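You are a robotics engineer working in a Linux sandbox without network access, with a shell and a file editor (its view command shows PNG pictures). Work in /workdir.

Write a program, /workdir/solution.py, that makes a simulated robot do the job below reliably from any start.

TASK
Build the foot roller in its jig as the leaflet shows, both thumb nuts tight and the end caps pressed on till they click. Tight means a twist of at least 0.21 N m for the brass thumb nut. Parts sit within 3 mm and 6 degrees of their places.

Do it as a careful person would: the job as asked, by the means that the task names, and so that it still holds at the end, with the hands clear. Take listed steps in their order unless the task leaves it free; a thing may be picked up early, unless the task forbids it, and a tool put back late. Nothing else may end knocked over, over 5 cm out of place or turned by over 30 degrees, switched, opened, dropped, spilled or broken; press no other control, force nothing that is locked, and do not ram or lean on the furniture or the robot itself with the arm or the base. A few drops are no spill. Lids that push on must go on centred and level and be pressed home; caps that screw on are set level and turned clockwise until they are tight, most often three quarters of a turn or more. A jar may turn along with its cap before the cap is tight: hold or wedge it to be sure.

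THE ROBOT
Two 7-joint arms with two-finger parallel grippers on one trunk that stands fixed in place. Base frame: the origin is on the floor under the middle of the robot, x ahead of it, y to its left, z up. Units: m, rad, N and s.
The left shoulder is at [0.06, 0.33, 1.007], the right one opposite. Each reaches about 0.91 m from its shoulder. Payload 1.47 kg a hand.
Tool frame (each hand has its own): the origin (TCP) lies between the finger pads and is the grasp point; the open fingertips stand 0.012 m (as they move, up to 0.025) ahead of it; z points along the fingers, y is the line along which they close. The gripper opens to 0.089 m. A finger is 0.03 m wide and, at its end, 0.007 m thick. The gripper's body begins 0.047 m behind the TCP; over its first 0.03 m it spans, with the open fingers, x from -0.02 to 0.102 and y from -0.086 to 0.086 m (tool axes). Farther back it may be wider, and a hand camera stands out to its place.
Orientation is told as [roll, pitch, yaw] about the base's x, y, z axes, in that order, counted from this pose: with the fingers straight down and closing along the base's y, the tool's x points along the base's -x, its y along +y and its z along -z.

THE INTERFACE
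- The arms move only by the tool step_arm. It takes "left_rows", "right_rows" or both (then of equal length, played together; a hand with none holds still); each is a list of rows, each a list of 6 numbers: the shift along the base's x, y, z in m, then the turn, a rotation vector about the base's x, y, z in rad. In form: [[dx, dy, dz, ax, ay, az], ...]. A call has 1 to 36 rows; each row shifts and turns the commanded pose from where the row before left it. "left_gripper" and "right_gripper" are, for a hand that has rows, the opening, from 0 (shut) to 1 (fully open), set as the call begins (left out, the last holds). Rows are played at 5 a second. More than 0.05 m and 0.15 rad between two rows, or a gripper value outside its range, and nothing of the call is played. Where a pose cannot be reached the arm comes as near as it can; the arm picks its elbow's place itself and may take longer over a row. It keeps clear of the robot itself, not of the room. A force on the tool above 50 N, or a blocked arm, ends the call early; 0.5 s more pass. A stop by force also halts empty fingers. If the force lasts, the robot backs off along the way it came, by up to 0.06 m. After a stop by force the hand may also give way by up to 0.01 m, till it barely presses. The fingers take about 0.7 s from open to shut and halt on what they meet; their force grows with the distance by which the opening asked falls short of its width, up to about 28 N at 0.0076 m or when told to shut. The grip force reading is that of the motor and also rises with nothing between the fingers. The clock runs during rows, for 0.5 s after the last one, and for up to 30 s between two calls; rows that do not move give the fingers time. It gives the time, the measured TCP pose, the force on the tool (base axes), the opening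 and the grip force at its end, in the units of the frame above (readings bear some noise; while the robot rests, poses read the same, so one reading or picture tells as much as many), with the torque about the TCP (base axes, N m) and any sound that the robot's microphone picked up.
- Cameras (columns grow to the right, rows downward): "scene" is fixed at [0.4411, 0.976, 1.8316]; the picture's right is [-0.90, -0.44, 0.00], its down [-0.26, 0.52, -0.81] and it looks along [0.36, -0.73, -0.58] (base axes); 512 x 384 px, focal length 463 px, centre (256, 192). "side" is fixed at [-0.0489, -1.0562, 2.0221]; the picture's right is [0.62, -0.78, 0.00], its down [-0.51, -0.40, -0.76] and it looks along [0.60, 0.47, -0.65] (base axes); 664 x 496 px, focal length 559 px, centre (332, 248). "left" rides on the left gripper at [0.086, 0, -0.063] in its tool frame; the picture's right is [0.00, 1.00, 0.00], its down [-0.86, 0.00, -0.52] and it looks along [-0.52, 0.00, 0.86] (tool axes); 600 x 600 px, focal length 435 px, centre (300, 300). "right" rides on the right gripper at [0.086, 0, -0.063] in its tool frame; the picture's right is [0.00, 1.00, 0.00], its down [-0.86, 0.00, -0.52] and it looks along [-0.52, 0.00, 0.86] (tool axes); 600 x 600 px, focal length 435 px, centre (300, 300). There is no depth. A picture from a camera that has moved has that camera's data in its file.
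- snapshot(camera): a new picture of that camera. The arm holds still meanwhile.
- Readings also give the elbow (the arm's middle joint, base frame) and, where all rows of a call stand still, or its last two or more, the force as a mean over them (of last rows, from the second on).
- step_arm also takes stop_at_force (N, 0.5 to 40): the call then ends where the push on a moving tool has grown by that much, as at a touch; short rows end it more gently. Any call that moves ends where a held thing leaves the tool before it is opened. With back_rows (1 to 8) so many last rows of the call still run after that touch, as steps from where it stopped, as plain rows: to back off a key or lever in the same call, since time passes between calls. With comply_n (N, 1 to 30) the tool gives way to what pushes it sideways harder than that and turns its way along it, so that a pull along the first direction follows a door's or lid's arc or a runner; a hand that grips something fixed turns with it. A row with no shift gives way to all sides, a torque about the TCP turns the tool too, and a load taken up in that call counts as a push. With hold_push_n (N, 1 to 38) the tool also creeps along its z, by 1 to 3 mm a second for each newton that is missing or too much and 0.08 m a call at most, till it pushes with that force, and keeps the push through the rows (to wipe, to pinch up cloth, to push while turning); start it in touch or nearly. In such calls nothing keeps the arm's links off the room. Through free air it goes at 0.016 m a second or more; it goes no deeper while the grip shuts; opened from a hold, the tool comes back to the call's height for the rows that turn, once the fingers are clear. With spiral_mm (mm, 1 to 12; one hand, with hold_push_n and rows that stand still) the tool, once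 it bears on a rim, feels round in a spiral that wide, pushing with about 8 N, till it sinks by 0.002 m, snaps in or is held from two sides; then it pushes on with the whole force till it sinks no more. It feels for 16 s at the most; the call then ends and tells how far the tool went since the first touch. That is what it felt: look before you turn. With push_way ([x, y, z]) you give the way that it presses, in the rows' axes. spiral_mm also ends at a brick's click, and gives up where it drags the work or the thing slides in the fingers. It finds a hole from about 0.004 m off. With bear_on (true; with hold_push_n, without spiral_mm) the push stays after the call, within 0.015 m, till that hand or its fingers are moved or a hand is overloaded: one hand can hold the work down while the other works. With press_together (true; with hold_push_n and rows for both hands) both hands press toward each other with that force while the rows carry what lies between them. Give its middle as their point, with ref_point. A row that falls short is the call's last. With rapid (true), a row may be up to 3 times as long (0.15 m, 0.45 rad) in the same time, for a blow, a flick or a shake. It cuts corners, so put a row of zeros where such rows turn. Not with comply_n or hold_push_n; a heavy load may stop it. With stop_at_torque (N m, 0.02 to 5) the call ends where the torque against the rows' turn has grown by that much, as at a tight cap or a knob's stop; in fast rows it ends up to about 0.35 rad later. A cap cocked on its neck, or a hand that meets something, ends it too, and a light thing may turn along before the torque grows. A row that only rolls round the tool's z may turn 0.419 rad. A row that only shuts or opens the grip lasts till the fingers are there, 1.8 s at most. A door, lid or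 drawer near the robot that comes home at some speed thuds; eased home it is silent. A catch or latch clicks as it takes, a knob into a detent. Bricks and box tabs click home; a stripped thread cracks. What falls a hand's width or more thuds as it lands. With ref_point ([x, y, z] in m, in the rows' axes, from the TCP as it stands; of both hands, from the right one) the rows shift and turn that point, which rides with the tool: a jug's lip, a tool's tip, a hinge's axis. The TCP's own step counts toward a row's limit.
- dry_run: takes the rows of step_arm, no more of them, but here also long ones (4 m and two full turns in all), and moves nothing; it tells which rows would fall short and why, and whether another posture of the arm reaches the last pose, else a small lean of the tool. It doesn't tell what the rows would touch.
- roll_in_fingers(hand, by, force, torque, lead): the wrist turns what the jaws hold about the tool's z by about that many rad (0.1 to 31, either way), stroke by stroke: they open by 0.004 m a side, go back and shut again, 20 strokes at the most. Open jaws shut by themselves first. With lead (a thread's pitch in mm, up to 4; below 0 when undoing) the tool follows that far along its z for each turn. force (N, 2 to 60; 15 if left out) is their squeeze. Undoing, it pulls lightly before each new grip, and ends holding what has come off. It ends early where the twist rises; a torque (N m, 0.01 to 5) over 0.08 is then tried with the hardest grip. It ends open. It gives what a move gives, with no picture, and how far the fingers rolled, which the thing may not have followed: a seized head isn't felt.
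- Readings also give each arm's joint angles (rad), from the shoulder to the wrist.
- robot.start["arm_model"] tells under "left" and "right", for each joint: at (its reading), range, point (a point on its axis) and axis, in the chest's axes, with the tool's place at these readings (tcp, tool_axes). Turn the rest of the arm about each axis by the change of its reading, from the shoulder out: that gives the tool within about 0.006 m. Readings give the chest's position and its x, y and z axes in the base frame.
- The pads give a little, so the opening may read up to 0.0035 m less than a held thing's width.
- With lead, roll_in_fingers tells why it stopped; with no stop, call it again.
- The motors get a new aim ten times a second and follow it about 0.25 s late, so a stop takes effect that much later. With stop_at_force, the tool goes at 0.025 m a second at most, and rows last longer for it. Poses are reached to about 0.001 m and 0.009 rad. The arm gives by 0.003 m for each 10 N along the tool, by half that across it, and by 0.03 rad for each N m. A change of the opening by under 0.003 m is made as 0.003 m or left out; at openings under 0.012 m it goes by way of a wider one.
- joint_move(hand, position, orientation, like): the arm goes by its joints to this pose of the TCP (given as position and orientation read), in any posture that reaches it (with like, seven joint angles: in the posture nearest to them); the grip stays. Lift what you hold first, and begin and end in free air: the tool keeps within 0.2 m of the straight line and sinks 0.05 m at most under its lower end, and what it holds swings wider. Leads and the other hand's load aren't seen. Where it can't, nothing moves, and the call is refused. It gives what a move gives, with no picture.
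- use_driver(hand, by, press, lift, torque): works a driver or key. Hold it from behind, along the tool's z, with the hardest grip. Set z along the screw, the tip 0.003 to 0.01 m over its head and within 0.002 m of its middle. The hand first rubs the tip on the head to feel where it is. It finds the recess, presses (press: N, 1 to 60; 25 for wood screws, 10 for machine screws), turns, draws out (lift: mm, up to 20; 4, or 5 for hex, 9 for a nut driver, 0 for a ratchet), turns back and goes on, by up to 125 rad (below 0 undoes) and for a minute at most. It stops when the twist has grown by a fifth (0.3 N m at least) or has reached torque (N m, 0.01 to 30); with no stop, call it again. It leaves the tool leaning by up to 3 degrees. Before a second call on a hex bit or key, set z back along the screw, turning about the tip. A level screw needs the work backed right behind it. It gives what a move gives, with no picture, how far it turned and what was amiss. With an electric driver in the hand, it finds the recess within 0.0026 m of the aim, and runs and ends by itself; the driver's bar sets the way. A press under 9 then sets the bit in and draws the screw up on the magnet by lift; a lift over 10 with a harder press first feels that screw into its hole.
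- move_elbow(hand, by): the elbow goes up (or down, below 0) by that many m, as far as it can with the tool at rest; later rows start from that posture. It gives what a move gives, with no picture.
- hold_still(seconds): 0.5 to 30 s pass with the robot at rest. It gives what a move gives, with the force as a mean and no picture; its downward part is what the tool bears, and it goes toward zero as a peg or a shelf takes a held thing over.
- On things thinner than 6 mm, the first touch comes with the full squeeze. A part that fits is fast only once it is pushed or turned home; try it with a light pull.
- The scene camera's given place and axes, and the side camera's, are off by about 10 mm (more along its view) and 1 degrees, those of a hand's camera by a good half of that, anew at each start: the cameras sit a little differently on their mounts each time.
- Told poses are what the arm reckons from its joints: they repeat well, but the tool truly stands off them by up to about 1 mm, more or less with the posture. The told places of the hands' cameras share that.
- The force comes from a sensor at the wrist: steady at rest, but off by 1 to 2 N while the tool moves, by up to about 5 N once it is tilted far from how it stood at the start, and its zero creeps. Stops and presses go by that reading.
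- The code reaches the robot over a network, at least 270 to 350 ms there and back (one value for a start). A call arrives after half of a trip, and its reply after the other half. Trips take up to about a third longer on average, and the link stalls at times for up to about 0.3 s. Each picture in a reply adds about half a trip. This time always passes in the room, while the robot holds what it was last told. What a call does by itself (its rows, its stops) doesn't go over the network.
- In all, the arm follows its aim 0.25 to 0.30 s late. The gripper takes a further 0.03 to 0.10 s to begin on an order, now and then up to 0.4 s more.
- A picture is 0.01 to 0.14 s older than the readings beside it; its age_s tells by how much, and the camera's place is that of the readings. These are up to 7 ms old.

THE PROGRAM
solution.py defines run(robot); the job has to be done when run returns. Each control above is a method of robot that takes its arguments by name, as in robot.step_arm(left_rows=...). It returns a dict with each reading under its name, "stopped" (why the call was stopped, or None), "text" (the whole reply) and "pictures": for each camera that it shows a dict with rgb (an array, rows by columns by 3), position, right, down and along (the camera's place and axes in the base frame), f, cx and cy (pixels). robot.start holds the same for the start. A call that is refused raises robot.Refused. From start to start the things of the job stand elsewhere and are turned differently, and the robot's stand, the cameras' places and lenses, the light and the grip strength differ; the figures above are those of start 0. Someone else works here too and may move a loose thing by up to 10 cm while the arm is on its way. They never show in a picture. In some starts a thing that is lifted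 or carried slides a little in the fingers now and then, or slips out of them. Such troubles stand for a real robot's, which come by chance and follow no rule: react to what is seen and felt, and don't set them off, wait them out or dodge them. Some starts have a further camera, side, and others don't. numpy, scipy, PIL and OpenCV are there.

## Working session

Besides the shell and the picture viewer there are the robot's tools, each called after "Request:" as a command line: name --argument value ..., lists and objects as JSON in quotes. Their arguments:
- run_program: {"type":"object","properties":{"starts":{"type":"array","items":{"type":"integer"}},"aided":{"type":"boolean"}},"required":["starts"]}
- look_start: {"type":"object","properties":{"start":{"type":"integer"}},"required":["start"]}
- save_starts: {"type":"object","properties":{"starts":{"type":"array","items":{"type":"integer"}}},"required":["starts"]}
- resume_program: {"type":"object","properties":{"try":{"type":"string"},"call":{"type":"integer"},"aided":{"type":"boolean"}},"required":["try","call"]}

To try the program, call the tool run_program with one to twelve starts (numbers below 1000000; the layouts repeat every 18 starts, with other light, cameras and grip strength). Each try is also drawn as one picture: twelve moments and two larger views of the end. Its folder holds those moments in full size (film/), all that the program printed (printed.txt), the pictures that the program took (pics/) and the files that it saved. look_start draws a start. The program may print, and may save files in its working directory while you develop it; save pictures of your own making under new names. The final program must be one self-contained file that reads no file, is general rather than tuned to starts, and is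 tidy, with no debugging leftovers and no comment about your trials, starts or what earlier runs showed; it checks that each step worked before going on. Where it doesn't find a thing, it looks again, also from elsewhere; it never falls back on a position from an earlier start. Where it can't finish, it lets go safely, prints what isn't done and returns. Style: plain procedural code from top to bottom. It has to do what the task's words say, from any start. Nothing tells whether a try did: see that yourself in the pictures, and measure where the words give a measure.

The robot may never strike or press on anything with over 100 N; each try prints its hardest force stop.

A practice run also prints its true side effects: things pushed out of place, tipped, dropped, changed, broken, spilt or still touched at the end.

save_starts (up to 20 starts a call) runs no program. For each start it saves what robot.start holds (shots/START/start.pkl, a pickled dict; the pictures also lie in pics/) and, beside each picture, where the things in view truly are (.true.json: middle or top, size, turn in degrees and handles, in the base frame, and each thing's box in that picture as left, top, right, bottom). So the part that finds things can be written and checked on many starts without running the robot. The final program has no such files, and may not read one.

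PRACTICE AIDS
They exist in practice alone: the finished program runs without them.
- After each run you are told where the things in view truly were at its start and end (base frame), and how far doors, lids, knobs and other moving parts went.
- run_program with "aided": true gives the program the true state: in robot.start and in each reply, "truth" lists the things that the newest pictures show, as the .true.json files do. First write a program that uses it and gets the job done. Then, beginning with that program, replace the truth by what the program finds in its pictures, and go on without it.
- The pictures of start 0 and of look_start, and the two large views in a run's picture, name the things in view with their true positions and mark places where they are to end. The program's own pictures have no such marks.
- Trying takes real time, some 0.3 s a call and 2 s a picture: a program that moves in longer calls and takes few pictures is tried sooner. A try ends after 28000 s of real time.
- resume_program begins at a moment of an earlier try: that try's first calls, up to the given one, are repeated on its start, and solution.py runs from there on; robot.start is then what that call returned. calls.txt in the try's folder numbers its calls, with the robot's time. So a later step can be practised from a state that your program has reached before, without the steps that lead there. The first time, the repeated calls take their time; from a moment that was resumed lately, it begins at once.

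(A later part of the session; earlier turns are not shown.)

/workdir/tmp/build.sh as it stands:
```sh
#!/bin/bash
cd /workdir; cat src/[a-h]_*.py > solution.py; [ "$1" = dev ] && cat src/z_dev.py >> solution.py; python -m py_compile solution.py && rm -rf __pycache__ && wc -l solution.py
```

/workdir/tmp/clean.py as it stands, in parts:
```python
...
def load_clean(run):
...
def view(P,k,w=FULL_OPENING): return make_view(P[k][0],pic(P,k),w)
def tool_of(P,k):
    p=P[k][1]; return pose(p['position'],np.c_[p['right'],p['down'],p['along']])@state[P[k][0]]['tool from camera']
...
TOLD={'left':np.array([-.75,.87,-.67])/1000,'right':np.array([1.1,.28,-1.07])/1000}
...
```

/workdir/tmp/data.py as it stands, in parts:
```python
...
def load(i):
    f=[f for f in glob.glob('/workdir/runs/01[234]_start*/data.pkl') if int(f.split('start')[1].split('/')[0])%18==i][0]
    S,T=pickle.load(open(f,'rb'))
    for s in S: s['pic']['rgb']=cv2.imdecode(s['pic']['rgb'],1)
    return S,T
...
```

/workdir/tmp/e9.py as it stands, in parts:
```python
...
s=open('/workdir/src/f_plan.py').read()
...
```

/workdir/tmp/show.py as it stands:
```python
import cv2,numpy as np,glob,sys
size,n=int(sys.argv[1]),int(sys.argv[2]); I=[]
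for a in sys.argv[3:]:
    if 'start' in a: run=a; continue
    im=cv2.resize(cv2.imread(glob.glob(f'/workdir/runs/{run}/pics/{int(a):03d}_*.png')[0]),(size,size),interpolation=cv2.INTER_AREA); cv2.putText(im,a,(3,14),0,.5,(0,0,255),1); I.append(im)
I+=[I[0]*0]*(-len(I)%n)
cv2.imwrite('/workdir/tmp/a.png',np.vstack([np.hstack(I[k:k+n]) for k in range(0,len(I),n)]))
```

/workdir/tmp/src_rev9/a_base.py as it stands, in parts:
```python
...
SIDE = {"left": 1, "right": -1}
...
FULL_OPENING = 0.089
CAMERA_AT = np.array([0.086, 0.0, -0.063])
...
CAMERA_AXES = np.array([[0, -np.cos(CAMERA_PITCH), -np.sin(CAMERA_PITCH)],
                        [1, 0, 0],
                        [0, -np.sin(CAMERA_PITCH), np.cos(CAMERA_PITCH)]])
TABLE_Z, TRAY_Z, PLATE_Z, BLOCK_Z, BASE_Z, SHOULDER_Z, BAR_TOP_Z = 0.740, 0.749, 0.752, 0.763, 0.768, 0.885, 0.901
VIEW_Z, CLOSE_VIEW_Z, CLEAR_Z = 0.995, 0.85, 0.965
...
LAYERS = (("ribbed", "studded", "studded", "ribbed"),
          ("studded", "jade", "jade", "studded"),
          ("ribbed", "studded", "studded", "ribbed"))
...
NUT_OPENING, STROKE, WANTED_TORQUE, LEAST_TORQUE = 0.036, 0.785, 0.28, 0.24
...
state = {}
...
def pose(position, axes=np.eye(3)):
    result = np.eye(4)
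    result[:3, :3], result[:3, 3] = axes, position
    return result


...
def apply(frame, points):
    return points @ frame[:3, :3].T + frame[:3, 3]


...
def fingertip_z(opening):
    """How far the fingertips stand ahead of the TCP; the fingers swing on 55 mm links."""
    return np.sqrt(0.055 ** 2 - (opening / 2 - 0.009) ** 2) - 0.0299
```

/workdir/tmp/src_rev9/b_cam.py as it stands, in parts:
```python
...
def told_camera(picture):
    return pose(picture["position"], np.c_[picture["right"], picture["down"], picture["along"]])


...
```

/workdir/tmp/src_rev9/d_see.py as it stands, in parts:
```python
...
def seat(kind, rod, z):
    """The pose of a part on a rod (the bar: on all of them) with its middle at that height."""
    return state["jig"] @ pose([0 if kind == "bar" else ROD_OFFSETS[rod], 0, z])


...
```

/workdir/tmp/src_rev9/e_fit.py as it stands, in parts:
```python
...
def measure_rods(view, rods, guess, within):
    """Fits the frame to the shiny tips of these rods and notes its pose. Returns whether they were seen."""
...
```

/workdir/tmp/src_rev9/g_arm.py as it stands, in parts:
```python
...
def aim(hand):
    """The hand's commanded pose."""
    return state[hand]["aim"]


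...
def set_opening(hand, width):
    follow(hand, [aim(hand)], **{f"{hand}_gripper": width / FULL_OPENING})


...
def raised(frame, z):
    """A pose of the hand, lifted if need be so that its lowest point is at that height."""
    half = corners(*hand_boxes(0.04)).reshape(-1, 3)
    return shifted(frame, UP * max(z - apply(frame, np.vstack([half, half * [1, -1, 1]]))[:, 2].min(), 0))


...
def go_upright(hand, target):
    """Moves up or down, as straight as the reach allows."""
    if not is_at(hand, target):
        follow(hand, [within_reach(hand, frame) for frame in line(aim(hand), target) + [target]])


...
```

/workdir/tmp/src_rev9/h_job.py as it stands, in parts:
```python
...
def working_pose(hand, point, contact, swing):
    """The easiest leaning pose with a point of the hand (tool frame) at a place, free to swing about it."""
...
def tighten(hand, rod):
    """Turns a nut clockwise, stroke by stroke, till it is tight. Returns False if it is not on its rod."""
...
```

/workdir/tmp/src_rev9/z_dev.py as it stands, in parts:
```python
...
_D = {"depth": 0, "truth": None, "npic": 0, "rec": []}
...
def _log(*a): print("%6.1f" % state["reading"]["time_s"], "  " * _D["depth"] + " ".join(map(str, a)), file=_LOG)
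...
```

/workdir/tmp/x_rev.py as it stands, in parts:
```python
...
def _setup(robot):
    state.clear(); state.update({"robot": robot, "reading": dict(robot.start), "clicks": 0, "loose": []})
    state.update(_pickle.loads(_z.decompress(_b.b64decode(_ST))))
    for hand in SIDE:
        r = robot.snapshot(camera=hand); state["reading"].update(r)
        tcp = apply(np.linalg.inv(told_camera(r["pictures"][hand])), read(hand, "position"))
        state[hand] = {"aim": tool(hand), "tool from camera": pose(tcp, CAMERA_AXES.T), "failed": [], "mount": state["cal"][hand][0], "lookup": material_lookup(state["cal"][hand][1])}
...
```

Request:
run_program --starts '[164,165,166,167,168,169,170,171,172,173,174,175]'

```text
start 164: the program ran to its end; ended at 1475 s after 719 calls; force stops 0; side effects: none; picture: runs/031_start164/film.png
truly, at the start (base frame, m): ribbed roller middle [0.505, 0.305, 0.768], turned -91.0 degrees; studded roller middle [0.565, 0.243, 0.768], turned -125.0 degrees; studded roller middle [0.528, -0.441, 0.768], turned -90.0 degrees; ribbed roller middle [0.5, 0.092, 0.768], turned -91.0 degrees; studded roller middle [0.528, -0.299, 0.768], turned -90.0 degrees; jade roller middle [0.503, 0.234, 0.768], turned -91.0 degrees; jade roller middle [0.595, 0.15, 0.768], turned 58.0 degrees; studded roller middle [0.523, -0.502, 0.768], turned -156.0 degrees; ribbed roller middle [0.581, 0.304, 0.768], turned -91.0 degrees; studded roller middle [0.528, -0.37, 0.768], turned -90.0 degrees; studded roller middle [0.502, 0.163, 0.768], turned -91.0 degrees; ribbed roller middle [0.576, 0.091, 0.768], turned -91.0 degrees; side bar middle [0.61, -0.405, 0.757], turned -90.0 degrees; brass thumb nut middle [0.458, -0.299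, 0.758], turned 90.0 degrees; black end cap middle [0.458, -0.441, 0.757], turned 90.0 degrees; brass thumb nut middle [0.458, -0.37, 0.758], turned 90.0 degrees
truly, at the end (base frame, m): ribbed roller middle [0.579, -0.17, 0.863], turned -115.0 degrees; studded roller middle [0.581, -0.077, 0.863], turned -175.0 degrees; studded roller middle [0.579, -0.17, 0.825], turned 47.0 degrees; ribbed roller middle [0.58, -0.17, 0.787], turned -106.0 degrees; studded roller middle [0.58, -0.077, 0.787], turned -106.0 degrees; jade roller middle [0.58, -0.123, 0.825], turned -155.0 degrees; jade roller middle [0.58, -0.077, 0.825], turned 13.0 degrees; studded roller middle [0.58, -0.123, 0.863], turned -87.0 degrees; ribbed roller middle [0.581, -0.032, 0.863], turned 163.0 degrees; studded roller middle [0.58, -0.124, 0.787], turned -70.0 degrees; studded roller middle [0.58, -0.032, 0.825], turned -114.0 degrees; ribbed roller middle [0.581, -0.031, 0.787], turned -114.0 degrees; side bar middle [0.58, -0.1, 0.893], turned -90.0 degrees; brass thumb nut middle [0.58, -0.031, 0.91], turned 72.0 degrees; brass thumb nut middle [0.58, -0.169, 0.91], turned 111.0 degrees; side bar board middle [0.54, -0.405, 0.744], turned -90.0 degrees
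The foot roller is built.

start 165: the program ran to its end; ended at 1572 s after 763 calls; force stops 0; side effects: none; picture: runs/031_start165/film.png
truly, at the start (base frame, m): ribbed roller middle [0.592, 0.27, 0.768], turned -88.0 degrees; studded roller middle [0.673, 0.118, 0.768], turned 32.0 degrees; studded roller middle [0.628, -0.491, 0.768], turned -90.0 degrees; ribbed roller middle [0.6, 0.057, 0.768], turned -88.0 degrees; studded roller middle [0.628, -0.349, 0.768], turned -90.0 degrees; jade roller middle [0.745, 0.132, 0.759], turned 151.0 degrees; studded roller middle [0.628, -0.562, 0.768], turned -90.0 degrees; ribbed roller middle [0.665, 0.203, 0.768], turned 42.0 degrees; studded roller middle [0.628, -0.42, 0.768], turned -90.0 degrees; studded roller middle [0.597, 0.128, 0.768], turned -88.0 degrees; ribbed roller middle [0.691, 0.048, 0.768], turned 136.0 degrees; side bar middle [0.702, -0.564, 0.757], turned -82.0 degrees; brass thumb nut middle [0.558, -0.349, 0.758], turned 90.0 degrees; black end cap middle [0.558, -0.491, 0.757], turned 90.0 degrees; brass thumb nut middle [0.558, -0.42, 0.758], turned 90.0 degrees; black end cap middle [0.558, -0.562, 0.757], turned 90.0 degrees
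truly, at the end (base frame, m): ribbed roller middle [0.681, -0.219, 0.863], turned -84.0 degrees; studded roller middle [0.681, -0.081, 0.825], turned 95.0 degrees; studded roller middle [0.681, -0.22, 0.825], turned -64.0 degrees; ribbed roller middle [0.68, -0.219, 0.787], turned -89.0 degrees; studded roller middle [0.681, -0.127, 0.787], turned -55.0 degrees; jade roller middle [0.681, -0.173, 0.825], turned 114.0 degrees; jade roller middle [0.681, -0.127, 0.825], turned 112.0 degrees; studded roller middle [0.68, -0.174, 0.863], turned 10.0 degrees; ribbed roller middle [0.681, -0.081, 0.863], turned -6.0 degrees; studded roller middle [0.68, -0.173, 0.787], turned 24.0 degrees; studded roller middle [0.681, -0.127, 0.863], turned -123.0 degrees; ribbed roller middle [0.681, -0.081, 0.787], turned 154.0 degrees; side bar middle [0.68, -0.15, 0.893], turned -90.0 degrees; brass thumb nut middle [0.681, -0.081, 0.91], turned 114.0 degrees; black end cap middle [0.681, -0.127, 0.909], turned 121.0 degrees; brass thumb nut middle [0.681, -0.219, 0.91], turned 120.0 degrees
The foot roller is built.

start 166: the program ran to its end; ended at 1745 s after 854 calls; force stops 0; side effects: none; picture: runs/031_start166/film.png
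truly, at the start (base frame, m): ribbed roller middle [0.496, 0.213, 0.768], turned -90.0 degrees; studded roller middle [0.598, 0.156, 0.768], turned -170.0 degrees; studded roller middle [0.528, -0.541, 0.768], turned -90.0 degrees; ribbed roller middle [0.496, 0.0, 0.768], turned -90.0 degrees; studded roller middle [0.528, -0.399, 0.768], turned -90.0 degrees; jade roller middle [0.516, 0.142, 0.768], turned -180.0 degrees; jade roller middle [0.572, 0.071, 0.768], turned -90.0 degrees; studded roller middle [0.528, -0.612, 0.768], turned -90.0 degrees; ribbed roller middle [0.572, 0.213, 0.768], turned -90.0 degrees; studded roller middle [0.528, -0.47, 0.768], turned -90.0 degrees; studded roller middle [0.496, 0.071, 0.768], turned -90.0 degrees; ribbed roller middle [0.572, 0.0, 0.768], turned -90.0 degrees; side bar middle [0.61, -0.505, 0.757], turned -90.0 degrees; brass thumb nut middle [0.458, -0.399, 0.758], turned 90.0 degrees; black end cap middle [0.458, -0.541, 0.757], turned 90.0 degrees; brass thumb nut middle [0.458, -0.47, 0.758], turned 90.0 degrees
truly, at the end (base frame, m): ribbed roller middle [0.58, -0.269, 0.863], turned -122.0 degrees; studded roller middle [0.579, -0.177, 0.863], turned 155.0 degrees; studded roller middle [0.58, -0.269, 0.825], turned -34.0 degrees; ribbed roller middle [0.579, -0.269, 0.787], turned -79.0 degrees; studded roller middle [0.58, -0.177, 0.787], turned -3.0 degrees; jade roller middle [0.579, -0.223, 0.825], turned 137.0 degrees; jade roller middle [0.579, -0.177, 0.825], turned -113.0 degrees; studded roller middle [0.579, -0.223, 0.863], turned 3.0 degrees; ribbed roller middle [0.58, -0.131, 0.863], turned -104.0 degrees; studded roller middle [0.579, -0.223, 0.787], turned -20.0 degrees; studded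 roller middle [0.58, -0.132, 0.825], turned -115.0 degrees; ribbed roller middle [0.58, -0.131, 0.787], turned -110.0 degrees; side bar middle [0.579, -0.201, 0.893], turned -90.0 degrees; brass thumb nut middle [0.58, -0.131, 0.91], turned 90.0 degrees; brass thumb nut middle [0.579, -0.269, 0.91], turned -30.0 degrees; black end cap middle [0.579, -0.223, 0.909], turned 131.0 degrees
The foot roller is built.

start 167: the program ran to its end; ended at 1691 s after 874 calls; force stops 0; side effects: none; picture: runs/031_start167/film.png
truly, at the start (base frame, m): ribbed roller middle [0.662, 0.411, 0.768], turned -93.0 degrees; studded roller middle [0.786, 0.285, 0.763], turned 98.0 degrees; studded roller middle [0.678, -0.351, 0.768], turned -21.0 degrees; ribbed roller middle [0.649, 0.198, 0.768], turned -93.0 degrees; studded roller middle [0.678, -0.199, 0.768], turned -90.0 degrees; jade roller middle [0.658, 0.34, 0.768], turned -93.0 degrees; jade roller middle [0.729, 0.264, 0.768], turned -93.0 degrees; studded roller middle [0.66, -0.444, 0.768], turned 174.0 degrees; ribbed roller middle [0.749, 0.35, 0.768], turned 132.0 degrees; studded roller middle [0.678, -0.27, 0.768], turned -90.0 degrees; studded roller middle [0.653, 0.269, 0.768], turned -93.0 degrees; ribbed roller middle [0.725, 0.193, 0.768], turned -93.0 degrees; side bar middle [0.76, -0.305, 0.757], turned -90.0 degrees; brass thumb nut middle [0.608, -0.199, 0.758], turned 90.0 degrees; black end cap middle [0.608, -0.341, 0.757], turned 90.0 degrees; brass thumb nut middle [0.608, -0.27, 0.758], turned 90.0 degrees
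truly, at the end (base frame, m): ribbed roller middle [0.73, -0.068, 0.863], turned -100.0 degrees; studded roller middle [0.731, 0.024, 0.863], turned 48.0 degrees; studded roller middle [0.73, -0.068, 0.825], turned 1.0 degrees; ribbed roller middle [0.731, -0.069, 0.787], turned -94.0 degrees; studded roller middle [0.731, 0.024, 0.787], turned -65.0 degrees; jade roller middle [0.731, -0.023, 0.825], turned -160.0 degrees; jade roller middle [0.731, 0.024, 0.825], turned -175.0 degrees; studded roller middle [0.731, -0.022, 0.863], turned -122.0 degrees; ribbed roller middle [0.731, 0.069, 0.863], turned 71.0 degrees; studded roller middle [0.731, -0.023, 0.787], turned -45.0 degrees; studded roller middle [0.731, 0.07, 0.825], turned -170.0 degrees; ribbed roller middle [0.731, 0.069, 0.787], turned -136.0 degrees; side bar middle [0.732, 0.001, 0.893], turned -90.0 degrees; brass thumb nut middle [0.731, 0.069, 0.91], turned 90.0 degrees; black end cap middle [0.731, 0.023, 0.909], turned 116.0 degrees; brass thumb nut middle [0.731, -0.069, 0.91], turned 106.0 degrees
The foot roller is built.

start 168: the program ran to its end; ended at 1470 s after 726 calls; force stops 0; side effects: none; picture: runs/031_start168/film.png
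truly, at the start (base frame, m): ribbed roller middle [0.589, 0.353, 0.768], turned -102.0 degrees; studded roller middle [0.674, 0.339, 0.768], turned -89.0 degrees; studded roller middle [0.628, -0.341, 0.768], turned -90.0 degrees; ribbed roller middle [0.6, 0.196, 0.768], turned -89.0 degrees; studded roller middle [0.628, -0.199, 0.768], turned -90.0 degrees; jade roller middle [0.676, 0.398, 0.768], turned 20.0 degrees; jade roller middle [0.675, 0.268, 0.768], turned -89.0 degrees; studded roller middle [0.681, -0.434, 0.768], turned -93.0 degrees; ribbed roller middle [0.732, 0.302, 0.759], turned 87.0 degrees; studded roller middle [0.628, -0.27, 0.768], turned -90.0 degrees; studded roller middle [0.599, 0.267, 0.768], turned -89.0 degrees; ribbed roller middle [0.702, 0.199, 0.768], turned -3.0 degrees; side bar middle [0.72, -0.279, 0.757], turned -78.0 degrees; brass thumb nut middle [0.558, -0.199, 0.758], turned 90.0 degrees; black end cap middle [0.558, -0.341, 0.757], turned 90.0 degrees; brass thumb nut middle [0.558, -0.27, 0.758], turned 90.0 degrees
truly, at the end (base frame, m): ribbed roller middle [0.68, -0.069, 0.863], turned -155.0 degrees; studded roller middle [0.679, 0.023, 0.863], turned -154.0 degrees; studded roller middle [0.679, -0.07, 0.825], turned -39.0 degrees; ribbed roller middle [0.68, -0.069, 0.787], turned -95.0 degrees; studded roller middle [0.679, 0.022, 0.787], turned -91.0 degrees; jade roller middle [0.68, -0.023, 0.825], turned -94.0 degrees; jade roller middle [0.68, 0.023, 0.825], turned 164.0 degrees; studded roller middle [0.68, -0.024, 0.863], turned -31.0 degrees; ribbed roller middle [0.68, 0.068, 0.863], turned 27.0 degrees; studded roller middle [0.68, -0.024, 0.787], turned -48.0 degrees; studded roller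 middle [0.68, 0.069, 0.825], turned -106.0 degrees; ribbed roller middle [0.68, 0.069, 0.787], turned -41.0 degrees; side bar middle [0.68, 0.0, 0.893], turned -90.0 degrees; brass thumb nut middle [0.68, 0.069, 0.91], turned 88.0 degrees; black end cap middle [0.68, 0.023, 0.909], turned 117.0 degrees; brass thumb nut middle [0.68, -0.069, 0.91], turned 111.0 degrees
The foot roller is built.

start 169: the program ran to its end; ended at 1004 s after 497 calls; force stops 0; side effects: sole roller on the floor; picture: runs/031_start169/film.png
truly, at the start (base frame, m): ribbed roller middle [0.553, 0.303, 0.768], turned -92.0 degrees; studded roller middle [0.627, 0.23, 0.768], turned -92.0 degrees; studded roller middle [0.578, -0.441, 0.768], turned -90.0 degrees; ribbed roller middle [0.546, 0.09, 0.768], turned -92.0 degrees; studded roller middle [0.578, -0.299, 0.768], turned -90.0 degrees; jade roller middle [0.551, 0.232, 0.768], turned -92.0 degrees; jade roller middle [0.728, 0.168, 0.759], turned -107.0 degrees; studded roller middle [0.562, -0.503, 0.768], turned 13.0 degrees; ribbed roller middle [0.629, 0.301, 0.768], turned -92.0 degrees; studded roller middle [0.578, -0.37, 0.768], turned -90.0 degrees; studded roller middle [0.548, 0.161, 0.768], turned -92.0 degrees; ribbed roller middle [0.622, 0.088, 0.768], turned -92.0 degrees; side bar middle [0.66, -0.405, 0.757], turned -90.0 degrees; brass thumb nut middle [0.508, -0.299, 0.758], turned 90.0 degrees; black end cap middle [0.508, -0.441, 0.757], turned 90.0 degrees; brass thumb nut middle [0.508, -0.37, 0.758], turned 90.0 degrees
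truly, at the end (base frame, m): ribbed roller middle [0.63, -0.031, 0.863], turned -146.0 degrees; studded roller middle [0.63, -0.077, 0.863], turned -128.0 degrees; studded roller middle [0.63, -0.168, 0.825], turned -90.0 degrees; ribbed roller middle [0.544, -0.268, 0.019], turned -150.0 degrees; studded roller middle [0.63, -0.077, 0.787], turned -53.0 degrees; jade roller middle [0.63, -0.123, 0.825], turned -108.0 degrees; jade roller middle [0.63, -0.077, 0.825], turned -153.0 degrees; studded roller middle [0.63, -0.123, 0.863], turned 96.0 degrees; ribbed roller middle [0.631, -0.169, 0.787], turned -83.0 degrees; studded roller middle [0.63, -0.123, 0.787], turned -67.0 degrees; studded roller middle [0.629, -0.031, 0.825], turned -82.0 degrees; ribbed roller middle [0.63, -0.031, 0.787], turned -86.0 degrees; side bar middle [0.66, -0.405, 0.757], turned -90.0 degrees; brass thumb nut middle [0.508, -0.299, 0.758], turned 90.0 degrees; black end cap middle [0.508, -0.441, 0.757], turned 90.0 degrees; brass thumb nut middle [0.508, -0.37, 0.758], turned 90.0 degrees
Stopped because no loose ribbed roller is found. Not done: third layer of rollers, side bar, left thumb nut, right thumb nut, left end cap, right end cap.

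start 170: the program ran to its end; ended at 1567 s after 753 calls; force stops 0; side effects: none; picture: runs/031_start170/film.png
truly, at the start (base frame, m): ribbed roller middle [0.652, 0.307, 0.768], turned -92.0 degrees; studded roller middle [0.806, 0.206, 0.759], turned 79.0 degrees; studded roller middle [0.678, -0.441, 0.768], turned -90.0 degrees; ribbed roller middle [0.645, 0.094, 0.768], turned -92.0 degrees; studded roller middle [0.678, -0.299, 0.768], turned -90.0 degrees; jade roller middle [0.65, 0.236, 0.768], turned -92.0 degrees; jade roller middle [0.723, 0.163, 0.768], turned -92.0 degrees; studded roller middle [0.672, -0.585, 0.759], turned -7.0 degrees; ribbed roller middle [0.728, 0.305, 0.768], turned -92.0 degrees; studded roller middle [0.678, -0.37, 0.768], turned -90.0 degrees; studded roller middle [0.647, 0.165, 0.768], turned -92.0 degrees; ribbed roller middle [0.743, 0.085, 0.768], turned -128.0 degrees; side bar middle [0.76, -0.405, 0.757], turned -90.0 degrees; brass thumb nut middle [0.608, -0.299, 0.758], turned 90.0 degrees; black end cap middle [0.608, -0.441, 0.757], turned 90.0 degrees; brass thumb nut middle [0.608, -0.37, 0.758], turned 90.0 degrees
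truly, at the end (base frame, m): ribbed roller middle [0.731, -0.169, 0.863], turned -123.0 degrees; studded roller middle [0.73, -0.078, 0.863], turned 57.0 degrees; studded roller middle [0.731, -0.17, 0.825], turned -10.0 degrees; ribbed roller middle [0.731, -0.169, 0.787], turned -81.0 degrees; studded roller middle [0.731, -0.078, 0.787], turned -75.0 degrees; jade roller middle [0.731, -0.123, 0.825], turned 170.0 degrees; jade roller middle [0.731, -0.077, 0.825], turned -129.0 degrees; studded roller middle [0.731, -0.123, 0.863], turned 0.0 degrees; ribbed roller middle [0.73, -0.031, 0.863], turned -156.0 degrees; studded roller middle [0.731, -0.123, 0.787], turned -72.0 degrees; studded roller middle [0.73, -0.031, 0.825], turned -93.0 degrees; ribbed roller middle [0.731, -0.031, 0.787], turned -110.0 degrees; side bar middle [0.731, -0.1, 0.893], turned -90.0 degrees; brass thumb nut middle [0.731, -0.031, 0.91], turned 119.0 degrees; black end cap middle [0.731, -0.077, 0.909], turned 110.0 degrees; brass thumb nut middle [0.731, -0.169, 0.91], turned 84.0 degrees
The foot roller is built.

start 171: the program ran to its end; ended at 1428 s after 704 calls; force stops 0; side effects: none; picture: runs/031_start171/film.png
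truly, at the start (base frame, m): ribbed roller middle [0.575, 0.202, 0.768], turned -123.0 degrees; studded roller middle [0.682, 0.209, 0.768], turned 21.0 degrees; studded roller middle [0.628, -0.541, 0.768], turned -90.0 degrees; ribbed roller middle [0.602, -0.002, 0.768], turned -90.0 degrees; studded roller middle [0.628, -0.399, 0.768], turned -90.0 degrees; jade roller middle [0.602, 0.14, 0.768], turned -90.0 degrees; jade roller middle [0.678, 0.069, 0.768], turned -90.0 degrees; studded roller middle [0.612, -0.629, 0.768], turned 175.0 degrees; ribbed roller middle [0.743, 0.081, 0.759], turned -93.0 degrees; studded roller middle [0.628, -0.47, 0.768], turned -90.0 degrees; studded roller middle [0.602, 0.069, 0.768], turned -90.0 degrees; ribbed roller middle [0.706, -0.013, 0.768], turned 53.0 degrees; side bar middle [0.71, -0.505, 0.757], turned -90.0 degrees; brass thumb nut middle [0.558, -0.399, 0.758], turned 90.0 degrees; black end cap middle [0.558, -0.541, 0.757], turned 90.0 degrees; brass thumb nut middle [0.558, -0.47, 0.758], turned 90.0 degrees
truly, at the end (base frame, m): ribbed roller middle [0.68, -0.27, 0.863], turned 142.0 degrees; studded roller middle [0.68, -0.178, 0.863], turned -31.0 degrees; studded roller middle [0.679, -0.27, 0.825], turned -110.0 degrees; ribbed roller middle [0.679, -0.27, 0.787], turned 161.0 degrees; studded roller middle [0.68, -0.178, 0.787], turned -28.0 degrees; jade roller middle [0.679, -0.223, 0.825], turned -104.0 degrees; jade roller middle [0.68, -0.178, 0.825], turned -72.0 degrees; studded roller middle [0.68, -0.224, 0.863], turned -90.0 degrees; ribbed roller middle [0.681, -0.132, 0.863], turned -132.0 degrees; studded roller middle [0.68, -0.224, 0.787], turned -20.0 degrees; studded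 roller middle [0.681, -0.132, 0.825], turned -58.0 degrees; ribbed roller middle [0.68, -0.131, 0.787], turned 80.0 degrees; side bar middle [0.68, -0.201, 0.893], turned -91.0 degrees; brass thumb nut middle [0.68, -0.132, 0.91], turned 108.0 degrees; brass thumb nut middle [0.68, -0.27, 0.91], turned 98.0 degrees; side bar board middle [0.64, -0.505, 0.744], turned -90.0 degrees
The foot roller is built.

start 172: the program ran to its end; ended at 1676 s after 840 calls; force stops 0; side effects: sole frame tipped; sole frame was pushed out of place; picture: runs/031_start172/film.png
truly, at the start (base frame, m): ribbed roller middle [0.615, 0.411, 0.768], turned -95.0 degrees; studded roller middle [0.684, 0.334, 0.768], turned -95.0 degrees; studded roller middle [0.625, -0.329, 0.768], turned 60.0 degrees; ribbed roller middle [0.595, 0.199, 0.768], turned -95.0 degrees; studded roller middle [0.628, -0.199, 0.768], turned -90.0 degrees; jade roller middle [0.618, 0.352, 0.768], turned 98.0 degrees; jade roller middle [0.748, 0.254, 0.759], turned -74.0 degrees; studded roller middle [0.614, -0.401, 0.768], turned 176.0 degrees; ribbed roller middle [0.703, 0.414, 0.768], turned 26.0 degrees; studded roller middle [0.628, -0.27, 0.768], turned -90.0 degrees; studded roller middle [0.602, 0.27, 0.768], turned -95.0 degrees; ribbed roller middle [0.67, 0.192, 0.768], turned -95.0 degrees; side bar middle [0.71, -0.305, 0.757], turned -90.0 degrees; brass thumb nut middle [0.558, -0.199, 0.758], turned 90.0 degrees; black end cap middle [0.558, -0.341, 0.757], turned 90.0 degrees; brass thumb nut middle [0.558, -0.27, 0.758], turned 90.0 degrees
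truly, at the end (base frame, m): ribbed roller middle [0.554, -0.07, 0.768], turned -79.0 degrees; studded roller middle [0.554, 0.023, 0.769], turned -68.0 degrees; studded roller middle [0.592, -0.069, 0.773], turned 90.0 degrees; ribbed roller middle [0.631, -0.069, 0.779], turned -85.0 degrees; studded roller middle [0.63, 0.023, 0.778], turned -89.0 degrees; jade roller middle [0.592, -0.024, 0.773], turned 91.0 degrees; jade roller middle [0.591, 0.023, 0.773], turned -86.0 degrees; studded roller middle [0.554, -0.024, 0.768], turned -87.0 degrees; ribbed roller middle [0.554, 0.068, 0.769], turned -102.0 degrees; studded roller middle [0.63, -0.023, 0.777], turned -93.0 degrees; studded roller middle [0.591, 0.069, 0.773], turned -80.0 degrees; ribbed roller middle [0.629, 0.069, 0.779], turned -85.0 degrees; side bar middle [0.527, 0.0, 0.766], turned -90.0 degrees; brass thumb nut middle [0.509, 0.068, 0.764], turned 89.0 degrees; black end cap middle [0.558, -0.341, 0.757], turned 90.0 degrees; brass thumb nut middle [0.504, -0.07, 0.763], turned 87.0 degrees
Stopped because the thumb nut cannot be put on. Not done: right thumb nut, left end cap, right end cap.

start 173: the program ran to its end; ended at 1498 s after 769 calls; force stops 0; side effects: none; picture: runs/031_start173/film.png
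truly, at the start (base frame, m): ribbed roller middle [0.602, 0.211, 0.768], turned -90.0 degrees; studded roller middle [0.678, 0.14, 0.768], turned -90.0 degrees; studded roller middle [0.642, -0.554, 0.768], turned 176.0 degrees; ribbed roller middle [0.602, -0.002, 0.768], turned -90.0 degrees; studded roller middle [0.628, -0.399, 0.768], turned -90.0 degrees; jade roller middle [0.602, 0.14, 0.768], turned -90.0 degrees; jade roller middle [0.678, 0.069, 0.768], turned -90.0 degrees; studded roller middle [0.628, -0.612, 0.768], turned -90.0 degrees; ribbed roller middle [0.734, 0.219, 0.763], turned 100.0 degrees; studded roller middle [0.628, -0.47, 0.768], turned -90.0 degrees; studded roller middle [0.602, 0.069, 0.768], turned -90.0 degrees; ribbed roller middle [0.697, -0.009, 0.768], turned -123.0 degrees; side bar middle [0.71, -0.505, 0.757], turned -90.0 degrees; brass thumb nut middle [0.558, -0.399, 0.758], turned 90.0 degrees; black end cap middle [0.558, -0.541, 0.757], turned 90.0 degrees; brass thumb nut middle [0.558, -0.47, 0.758], turned 90.0 degrees
truly, at the end (base frame, m): ribbed roller middle [0.679, -0.27, 0.863], turned -179.0 degrees; studded roller middle [0.681, -0.178, 0.863], turned -60.0 degrees; studded roller middle [0.679, -0.269, 0.825], turned 83.0 degrees; ribbed roller middle [0.679, -0.269, 0.787], turned 163.0 degrees; studded roller middle [0.68, -0.178, 0.787], turned -56.0 degrees; jade roller middle [0.679, -0.223, 0.825], turned -83.0 degrees; jade roller middle [0.681, -0.178, 0.825], turned -85.0 degrees; studded roller middle [0.68, -0.223, 0.863], turned -14.0 degrees; ribbed roller middle [0.68, -0.132, 0.863], turned 52.0 degrees; studded roller middle [0.679, -0.223, 0.787], turned -8.0 degrees; studded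 roller middle [0.68, -0.132, 0.825], turned -92.0 degrees; ribbed roller middle [0.68, -0.132, 0.787], turned -92.0 degrees; side bar middle [0.681, -0.201, 0.893], turned -90.0 degrees; brass thumb nut middle [0.68, -0.132, 0.91], turned 109.0 degrees; brass thumb nut middle [0.68, -0.27, 0.91], turned 112.0 degrees; side bar board middle [0.64, -0.505, 0.744], turned -90.0 degrees
The foot roller is built.

start 174: the program ran to its end; ended at 1434 s after 708 calls; force stops 0; side effects: none; picture: runs/031_start174/film.png
truly, at the start (base frame, m): ribbed roller middle [0.746, 0.253, 0.759], turned -117.0 degrees; studded roller middle [0.67, 0.278, 0.768], turned -91.0 degrees; studded roller middle [0.628, -0.391, 0.768], turned -90.0 degrees; ribbed roller middle [0.591, 0.137, 0.768], turned -91.0 degrees; studded roller middle [0.628, -0.249, 0.768], turned -90.0 degrees; jade roller middle [0.594, 0.279, 0.768], turned -91.0 degrees; jade roller middle [0.655, 0.211, 0.768], turned 84.0 degrees; studded roller middle [0.628, -0.462, 0.768], turned -90.0 degrees; ribbed roller middle [0.573, 0.335, 0.768], turned -15.0 degrees; studded roller middle [0.628, -0.32, 0.768], turned -90.0 degrees; studded roller middle [0.733, 0.371, 0.759], turned 170.0 degrees; ribbed roller middle [0.667, 0.136, 0.768], turned -91.0 degrees; side bar middle [0.71, -0.355, 0.757], turned -90.0 degrees; brass thumb nut middle [0.558, -0.249, 0.758], turned 90.0 degrees; black end cap middle [0.558, -0.391, 0.757], turned 90.0 degrees; brass thumb nut middle [0.558, -0.32, 0.758], turned 90.0 degrees
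truly, at the end (base frame, m): ribbed roller middle [0.681, 0.019, 0.863], turned -171.0 degrees; studded roller middle [0.681, 0.019, 0.825], turned 166.0 degrees; studded roller middle [0.68, -0.118, 0.825], turned -15.0 degrees; ribbed roller middle [0.68, -0.119, 0.787], turned -120.0 degrees; studded roller middle [0.68, -0.026, 0.787], turned -47.0 degrees; jade roller middle [0.679, -0.073, 0.825], turned -95.0 degrees; jade roller middle [0.681, -0.027, 0.825], turned 44.0 degrees; studded roller middle [0.679, -0.073, 0.863], turned -11.0 degrees; ribbed roller middle [0.68, -0.119, 0.863], turned -55.0 degrees; studded roller middle [0.68, -0.073, 0.787], turned -63.0 degrees; studded roller middle [0.681, -0.027, 0.863], turned 106.0 degrees; ribbed roller middle [0.681, 0.019, 0.787], turned -89.0 degrees; side bar middle [0.68, -0.049, 0.893], turned -91.0 degrees; brass thumb nut middle [0.681, 0.019, 0.91], turned 106.0 degrees; black end cap middle [0.68, -0.027, 0.909], turned 125.0 degrees; brass thumb nut middle [0.68, -0.119, 0.91], turned 110.0 degrees
The foot roller is built.

start 175: the program ran to its end; ended at 1568 s after 782 calls; force stops 0; side effects: none; picture: runs/031_start175/film.png
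truly, at the start (base frame, m): ribbed roller middle [0.615, 0.353, 0.768], turned -93.0 degrees; studded roller middle [0.714, 0.277, 0.768], turned -91.0 degrees; studded roller middle [0.628, -0.391, 0.768], turned -90.0 degrees; ribbed roller middle [0.604, 0.141, 0.768], turned -93.0 degrees; studded roller middle [0.628, -0.249, 0.768], turned -90.0 degrees; jade roller middle [0.611, 0.283, 0.768], turned -93.0 degrees; jade roller middle [0.703, 0.211, 0.768], turned 110.0 degrees; studded roller middle [0.628, -0.462, 0.768], turned -90.0 degrees; ribbed roller middle [0.713, 0.338, 0.768], turned 55.0 degrees; studded roller middle [0.628, -0.32, 0.768], turned -90.0 degrees; studded roller middle [0.607, 0.212, 0.768], turned -93.0 degrees; ribbed roller middle [0.679, 0.137, 0.768], turned -93.0 degrees; side bar middle [0.71, -0.355, 0.757], turned -90.0 degrees; brass thumb nut middle [0.558, -0.249, 0.758], turned 90.0 degrees; black end cap middle [0.558, -0.391, 0.757], turned 90.0 degrees; brass thumb nut middle [0.558, -0.32, 0.758], turned 90.0 degrees
truly, at the end (base frame, m): ribbed roller middle [0.681, -0.119, 0.863], turned -136.0 degrees; studded roller middle [0.68, -0.027, 0.863], turned -139.0 degrees; studded roller middle [0.68, -0.119, 0.825], turned -50.0 degrees; ribbed roller middle [0.681, -0.12, 0.787], turned -87.0 degrees; studded roller middle [0.68, -0.027, 0.787], turned -40.0 degrees; jade roller middle [0.68, -0.073, 0.825], turned -122.0 degrees; jade roller middle [0.68, -0.027, 0.825], turned 100.0 degrees; studded roller middle [0.681, -0.073, 0.863], turned -12.0 degrees; ribbed roller middle [0.681, 0.019, 0.863], turned -61.0 degrees; studded roller middle [0.681, -0.073, 0.787], turned -60.0 degrees; studded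 roller middle [0.681, 0.019, 0.825], turned -104.0 degrees; ribbed roller middle [0.681, 0.018, 0.787], turned -82.0 degrees; side bar middle [0.68, -0.049, 0.893], turned -90.0 degrees; brass thumb nut middle [0.681, 0.019, 0.91], turned 98.0 degrees; brass thumb nut middle [0.68, -0.119, 0.91], turned 107.0 degrees
The foot roller is built.
```

```bash
cd /workdir; cd tmp; cat > t65.py <<'EOF'
from clean import *
run,a,b=sys.argv[1],float(sys.argv[2]),float(sys.argv[3])
P=load_clean(run)
L=[l.split() for l in open(f'/workdir/runs/{run}/calls.txt')]; snaps=[l for l in L if l[3]=='snapshot']
print('; '.join('k%d n%d c%s t%.0f %s(%.3f %.3f %.3f)'%(k,P[k][1]['n'],snaps[k][0],float(snaps[k][1]),P[k][0][0],*tool_of(P,k)[:3,3]) for k in P if a<float(snaps[k][1])<b))
if sys.argv[4:]:
    c,d=map(int,sys.argv[4:6]); print(' '.join('%s:%s%.1f'%(l[0],l[3][:2],float(l[1])-float(p[1])) for p,l in zip(L[c-2:d],L[c-1:d])))
EOF
python t65.py 031_start169 740 900 | tail -1; python t65.py 031_start172 780 1330 | tail -1
```

```text
k113 n416 c367 t741 r(0.630 -0.601 1.080); k114 n418 c369 t744 r(0.630 -0.401 1.080); k115 n420 c371 t747 r(0.630 -0.201 1.080); k116 n424 c375 t756 l(0.630 0.301 1.079); k117 n426 c377 t759 l(0.630 0.102 1.080); k118 n428 c379 t762 l(0.630 -0.069 1.080); k119 n430 c381 t767 l(0.469 0.410 0.995); k120 n432 c383 t772 l(0.458 0.208 0.995); k121 n437 c387 t781 l(0.551 0.303 0.837); k122 n441 c391 t788 l(0.551 0.303 0.787); k123 n444 c394 t794 l(0.587 0.041 0.971); k124 n451 c401 t813 l(0.460 -0.032 0.995); k125 n453 c403 t818 l(0.556 0.345 0.995); k126 n455 c405 t822 l(0.522 0.148 0.995); k127 n460 c409 t829 l(0.625 0.230 0.837); k128 n464 c413 t836 l(0.625 0.230 0.787); k129 n467 c416 t842 l(0.589 -0.006 0.971); k130 n474 c423 t860 l(0.460 -0.076 0.996); k131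 n478 c426 t869 r(0.509 -0.377 0.995); k132 n480 c428 t872 r(0.445 -0.566 0.995); k133 n484 c432 t881 r(0.559 -0.501 0.837); k134 n488 c436 t888 r(0.560 -0.501 0.787); k135 n491 c439 t895 r(0.588 -0.193 0.971)
k94 n416 c365 t781 r(0.555 -0.192 0.831); k95 n420 c369 t788 r(0.556 -0.191 0.781); k96 n423 c372 t794 r(0.609 0.028 0.971); k97 n565 c508 t1065 r(0.461 -0.221 0.849); k98 n569 c512 t1073 r(0.476 -0.340 0.849); k99 n574 c517 t1083 r(0.554 -0.269 0.830); k100 n578 c521 t1090 r(0.555 -0.270 0.780); k101 n581 c524 t1095 r(0.621 -0.126 0.971); k102 n596 c538 t1124 r(0.570 0.000 0.994); k103 n599 c541 t1128 r(0.570 -0.550 1.080); k104 n601 c543 t1131 r(0.569 -0.350 1.079); k105 n603 c545 t1134 r(0.570 -0.150 1.079); k106 n607 c549 t1142 l(0.570 0.351 1.080); k107 n609 c551 t1145 l(0.569 0.151 1.080); k108 n611 c553 t1147 l(0.570 -0.019 1.080); k109 n615 c557 t1155 r(0.470 -0.510 1.110); k110 n617 c559 t1157 r(0.469 -0.310 1.110); k111 n619 c561 t1161 r(0.470 -0.110 1.110); k112 n622 c564 t1168 r(0.501 -0.101 0.849); k113 n627 c568 t1175 r(0.581 -0.192 0.849); k114 n631 c572 t1183 r(0.569 0.001 0.994); k115 n634 c575 t1188 r(0.571 -0.550 1.080); k116 n636 c577 t1192 r(0.570 -0.351 1.080); k117 n638 c579 t1195 r(0.570 -0.151 1.080); k118 n642 c583 t1204 l(0.570 0.351 1.080); k119 n644 c585 t1206 l(0.569 0.151 1.080); k120 n646 c587 t1208 l(0.570 -0.020 1.079); k121 n650 c591 t1216 r(0.470 -0.510 1.109); k122 n652 c593 t1219 r(0.470 -0.310 1.110); k123 n654 c595 t1223 r(0.470 -0.110 1.110); k124 n657 c598 t1229 r(0.563 -0.014 0.850); k125 n661 c602 t1236 r(0.579 -0.133 0.850); k126 n666 c606 t1243 r(0.570 0.001 0.995); k127 n669 c609 t1248 r(0.570 -0.550 1.080); k128 n671 c611 t1251 r(0.570 -0.349 1.080); k129 n673 c613 t1254 r(0.570 -0.151 1.079); k130 n677 c617 t1262 l(0.570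 0.351 1.080); k131 n679 c619 t1265 l(0.570 0.151 1.080); k132 n681 c621 t1268 l(0.570 -0.019 1.080); k133 n685 c625 t1276 r(0.470 -0.510 1.110); k134 n687 c627 t1278 r(0.470 -0.310 1.110); k135 n689 c629 t1282 r(0.470 -0.110 1.110); k136 n692 c632 t1287 r(0.524 -0.050 0.850); k137 n696 c636 t1295 r(0.574 -0.157 0.850); k138 n700 c640 t1303 r(0.570 0.001 0.995); k139 n704 c643 t1308 r(0.570 -0.550 1.080); k140 n706 c645 t1310 r(0.570 -0.350 1.080); k141 n708 c647 t1313 r(0.570 -0.150 1.080); k142 n712 c651 t1323 l(0.543 0.190 0.850); k143 n716 c655 t1330 l(0.539 0.069 0.850)
```

```bash
cd /workdir/tmp; python t65.py 031_start172 0 0 519 538 | tail -1; python t65.py 031_start172 0 0 370 384 | tail -1; python show.py 300 4 031_start172 423 578 581 596; python t65.py 031_start169 150 290 | tail -1 | tr ';' '\n' | grep -v " 1\.[01]" | tr '\n' ';'
```

```text
519:st3.4 520:st1.6 521:sn0.3 522:dr0.6 523:st4.3 524:sn0.3 525:st2.3 526:st3.4 527:st1.3 528:st1.7 529:jo2.9 530:st1.4 531:st3.1 532:st3.1 533:st1.4 534:st1.5 535:st1.4 536:st1.7 537:jo3.3 538:sn0.3
370:dr0.5 371:st4.9 372:sn0.4 373:st2.2 374:st3.3 375:st1.3 376:st1.7 377:jo2.1 378:st1.5 379:st3.1 380:st3.2 381:st1.3 382:st3.1 383:st1.3 384:st3.0
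k22 n96 c75 t155 r(0.575 -0.370 0.787); k23 n100 c78 t160 r(0.588 -0.194 0.972); k24 n109 c85 t179 r(0.459 -0.122 0.995); k25 n112 c88 t186 l(0.509 0.220 0.995); k26 n115 c90 t190 l(0.421 0.040 0.995); k27 n119 c94 t198 l(0.545 0.091 0.837); k28 n124 c98 t205 l(0.545 0.091 0.787); k29 n132 c105 t221 r(0.519 -0.099 0.993);
```

View /workdir/tmp/a.png

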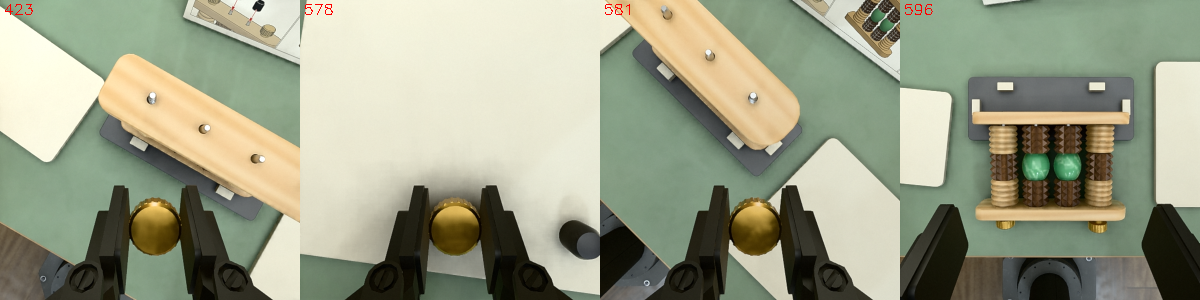

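```bash
cd /workdir; sed -n '99,101p' runs/031_start169/calls.txt; cat > solution.py <<'EOF'
def run(robot):
    s = robot.start
    print(s["time_s"], s["stopped"], [l for l in s["text"].split("\n") if "heard" in l], *[s["left_" + k] for k in ("position", "orientation", "force", "width", "gripper_force")])
    for i in range(7):
        r = robot.snapshot(camera="scene")
        print(r["time_s"], [(t["centre"], t["tilt"]) for t in r.get("truth", []) if "ribbed" in t["name"] and t["centre"][1] < .25 and abs(t["centre"][0] - .63) > .004], [l for l in r["text"].split("\n") if "heard" in l])
EOF
```

```text
99 205.9 s dry_run
100 209.6 s step_arm
101 211.2 s step_arm
```

Request:
resume_program --try "031_start169" --call 100 --aided true

```text
start 169: the program crashed; ended at 210 s after 1 calls; force stops 0; side effects: sole roller on the floor; picture: runs/032_start169/film.png
truly, at the start (base frame, m): ribbed roller middle [0.553, 0.303, 0.768], turned -92.0 degrees; studded roller middle [0.627, 0.23, 0.768], turned -92.0 degrees; studded roller middle [0.578, -0.441, 0.768], turned -90.0 degrees; ribbed roller middle [0.546, 0.09, 0.768], turned -92.0 degrees; studded roller middle [0.578, -0.299, 0.768], turned -90.0 degrees; jade roller middle [0.551, 0.232, 0.768], turned -92.0 degrees; jade roller middle [0.728, 0.168, 0.759], turned -107.0 degrees; studded roller middle [0.562, -0.503, 0.768], turned 13.0 degrees; ribbed roller middle [0.629, 0.301, 0.768], turned -92.0 degrees; studded roller middle [0.578, -0.37, 0.768], turned -90.0 degrees; studded roller middle [0.548, 0.161, 0.768], turned -92.0 degrees; ribbed roller middle [0.622, 0.088, 0.768], turned -92.0 degrees; side bar middle [0.66, -0.405, 0.757], turned -90.0 degrees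; brass thumb nut middle [0.508, -0.299, 0.758], turned 90.0 degrees; black end cap middle [0.508, -0.441, 0.757], turned 90.0 degrees; brass thumb nut middle [0.508, -0.37, 0.758], turned 90.0 degrees
truly, at the end (base frame, m): ribbed roller middle [0.553, 0.303, 0.768], turned -92.0 degrees; studded roller middle [0.627, 0.23, 0.768], turned -92.0 degrees; studded roller middle [0.578, -0.441, 0.768], turned -90.0 degrees; ribbed roller middle [0.549, -0.269, 0.026], turned -150.0 degrees; studded roller middle [0.63, -0.077, 0.787], turned -53.0 degrees; jade roller middle [0.551, 0.232, 0.768], turned -92.0 degrees; jade roller middle [0.728, 0.168, 0.759], turned -107.0 degrees; studded roller middle [0.562, -0.503, 0.768], turned 13.0 degrees; ribbed roller middle [0.629, 0.301, 0.768], turned -92.0 degrees; studded roller middle [0.63, -0.123, 0.787], turned -66.0 degrees; studded roller middle [0.548, 0.161, 0.768], turned -92.0 degrees; ribbed roller middle [0.629, -0.031, 0.787], turned -86.0 degrees; side bar middle [0.66, -0.405, 0.757], turned -90.0 degrees; brass thumb nut middle [0.508, -0.299, 0.758], turned 90.0 degrees; black end cap middle [0.508, -0.441, 0.757], turned 90.0 degrees; brass thumb nut middle [0.508, -0.37, 0.758], turned 90.0 degrees
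209.6 stopped in row 12 (left hand): the held thing left the tool; the commanded pose is now the measured one ['heard: thud'] [0.5688, -0.0888, 0.882] [0.0, 0.55, 2.388] [0.0, 0.2, 0.0] 0.0 19.9
Traceback (most recent call last):
  File "solution.py", line 6, in run
    print(r["time_s"], [(t["centre"], t["tilt"]) for t in r.get("truth", []) if "ribbed" in t["name"] and t["centre"][1] < .25 and abs(t["centre"][0] - .63) > .004], [l for l in r["text"].split("\n") if "heard" in l])
          ~^^^^^^^^^^
KeyError: 'time_s'
```

Request:
save_starts --starts '[172]'

```text
shots/172: start.pkl, pics/000_scene.true.json, pics/000_right.true.json, pics/000_left.true.json, pics/000_side.true.json
```

```bash
cd /workdir; cd tmp; cat > t66.py <<'EOF'
from clean import *
import clean,zlib,base64
S0=pickle.load(open('/workdir/shots/172/start.pkl','rb'))
for h in SIDE:
    tcp=apply(np.linalg.inv(told_camera(S0['pictures'][h])),np.array(S0[h+'_position']))
    clean.TOLD[h]=np.linalg.inv(pose(tcp,CAMERA_AXES.T))[:3,3]-CAMERA_AT
P=load_clean('031_start172'); state['bare jig']=state['jig']; state['reading']['chest position']=S0['chest position']
for k,rods in ((96,[0,1,2,3]),(101,[1,2,3])):
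    print(measure_rods(view(P,k,.028),rods,state['bare jig'],.004),np.round(seat('nut',3,0)[:3,3]*1000,1))
axis=seat("nut",3,BAR_TOP_Z+.0015)[:3,3]; M=working_pose('right',axis,[-0.0147,0,fingertip_z(.028)],STROKE); print('middle z',M[:3,2],'inspect z',tool_of(P,101)[:3,2])
state["built"]=[(k,r,BASE_Z+(2*l+1)*.019) for l,L in enumerate(LAYERS) for r,k in enumerate(L)]+[("bar",0,.893),("nut",0,.916)]
state['tray'][state['plate']>0]=0
S={k:state[k] for k in('table','tray','plate','leaflet','jig','built','bare jig')}; S['cal']={h:(state[h]['mount'],state[h]['table']) for h in SIDE}
open('st172.txt','w').write(base64.b64encode(zlib.compress(pickle.dumps(S),9)).decode())
EOF
python t66.py | tail -4; cat > x_172.py <<'EOF'
_n1 = note
def _peek():
    T = state["robot"].snapshot(camera="scene").get("truth") or []
    _log("   PEEK", [(t["name"][:5], t["centre"], t["tilt"]) for t in T if t["name"] == "side bar" or "nut" in t["name"] and t["centre"][1] < 0])
def note(h, reply, target):
    r = _n1(h, reply, target); _D["k"] = _D.get("k", 0) + 1; _peek()
    if _D["k"] > _STEPS: raise SystemError("enough")
    return r
def _run0(robot):
    _setup(robot); s = robot.start; _log("START", s["stopped"], *[s["right_" + k] for k in ("position", "force", "width", "joint angles")]); _peek()
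    try:
        set_opening("right", .036); print(tighten("right", 3)); set_opening("right", FULL_OPENING); go_upright("right", raised(aim("right"), CLEAR_Z))
    except SystemError: print("enough")
_STEPS = 11
EOF
cd ..; tmp/build.sh dev && cat tmp/x_rev.py tmp/x_172.py >> solution.py && echo "_ST='$(cat tmp/st172.txt)'" >> solution.py
```

```text
True [ 0.68   0.001 -0.   ]
True [679.6 -68.2  -0.8]
True [679.6 -68.4  -0.4]
middle z [ 0.482  0.203 -0.853] inspect z [ 0.373  0.369 -0.851]
1557 solution.py
```

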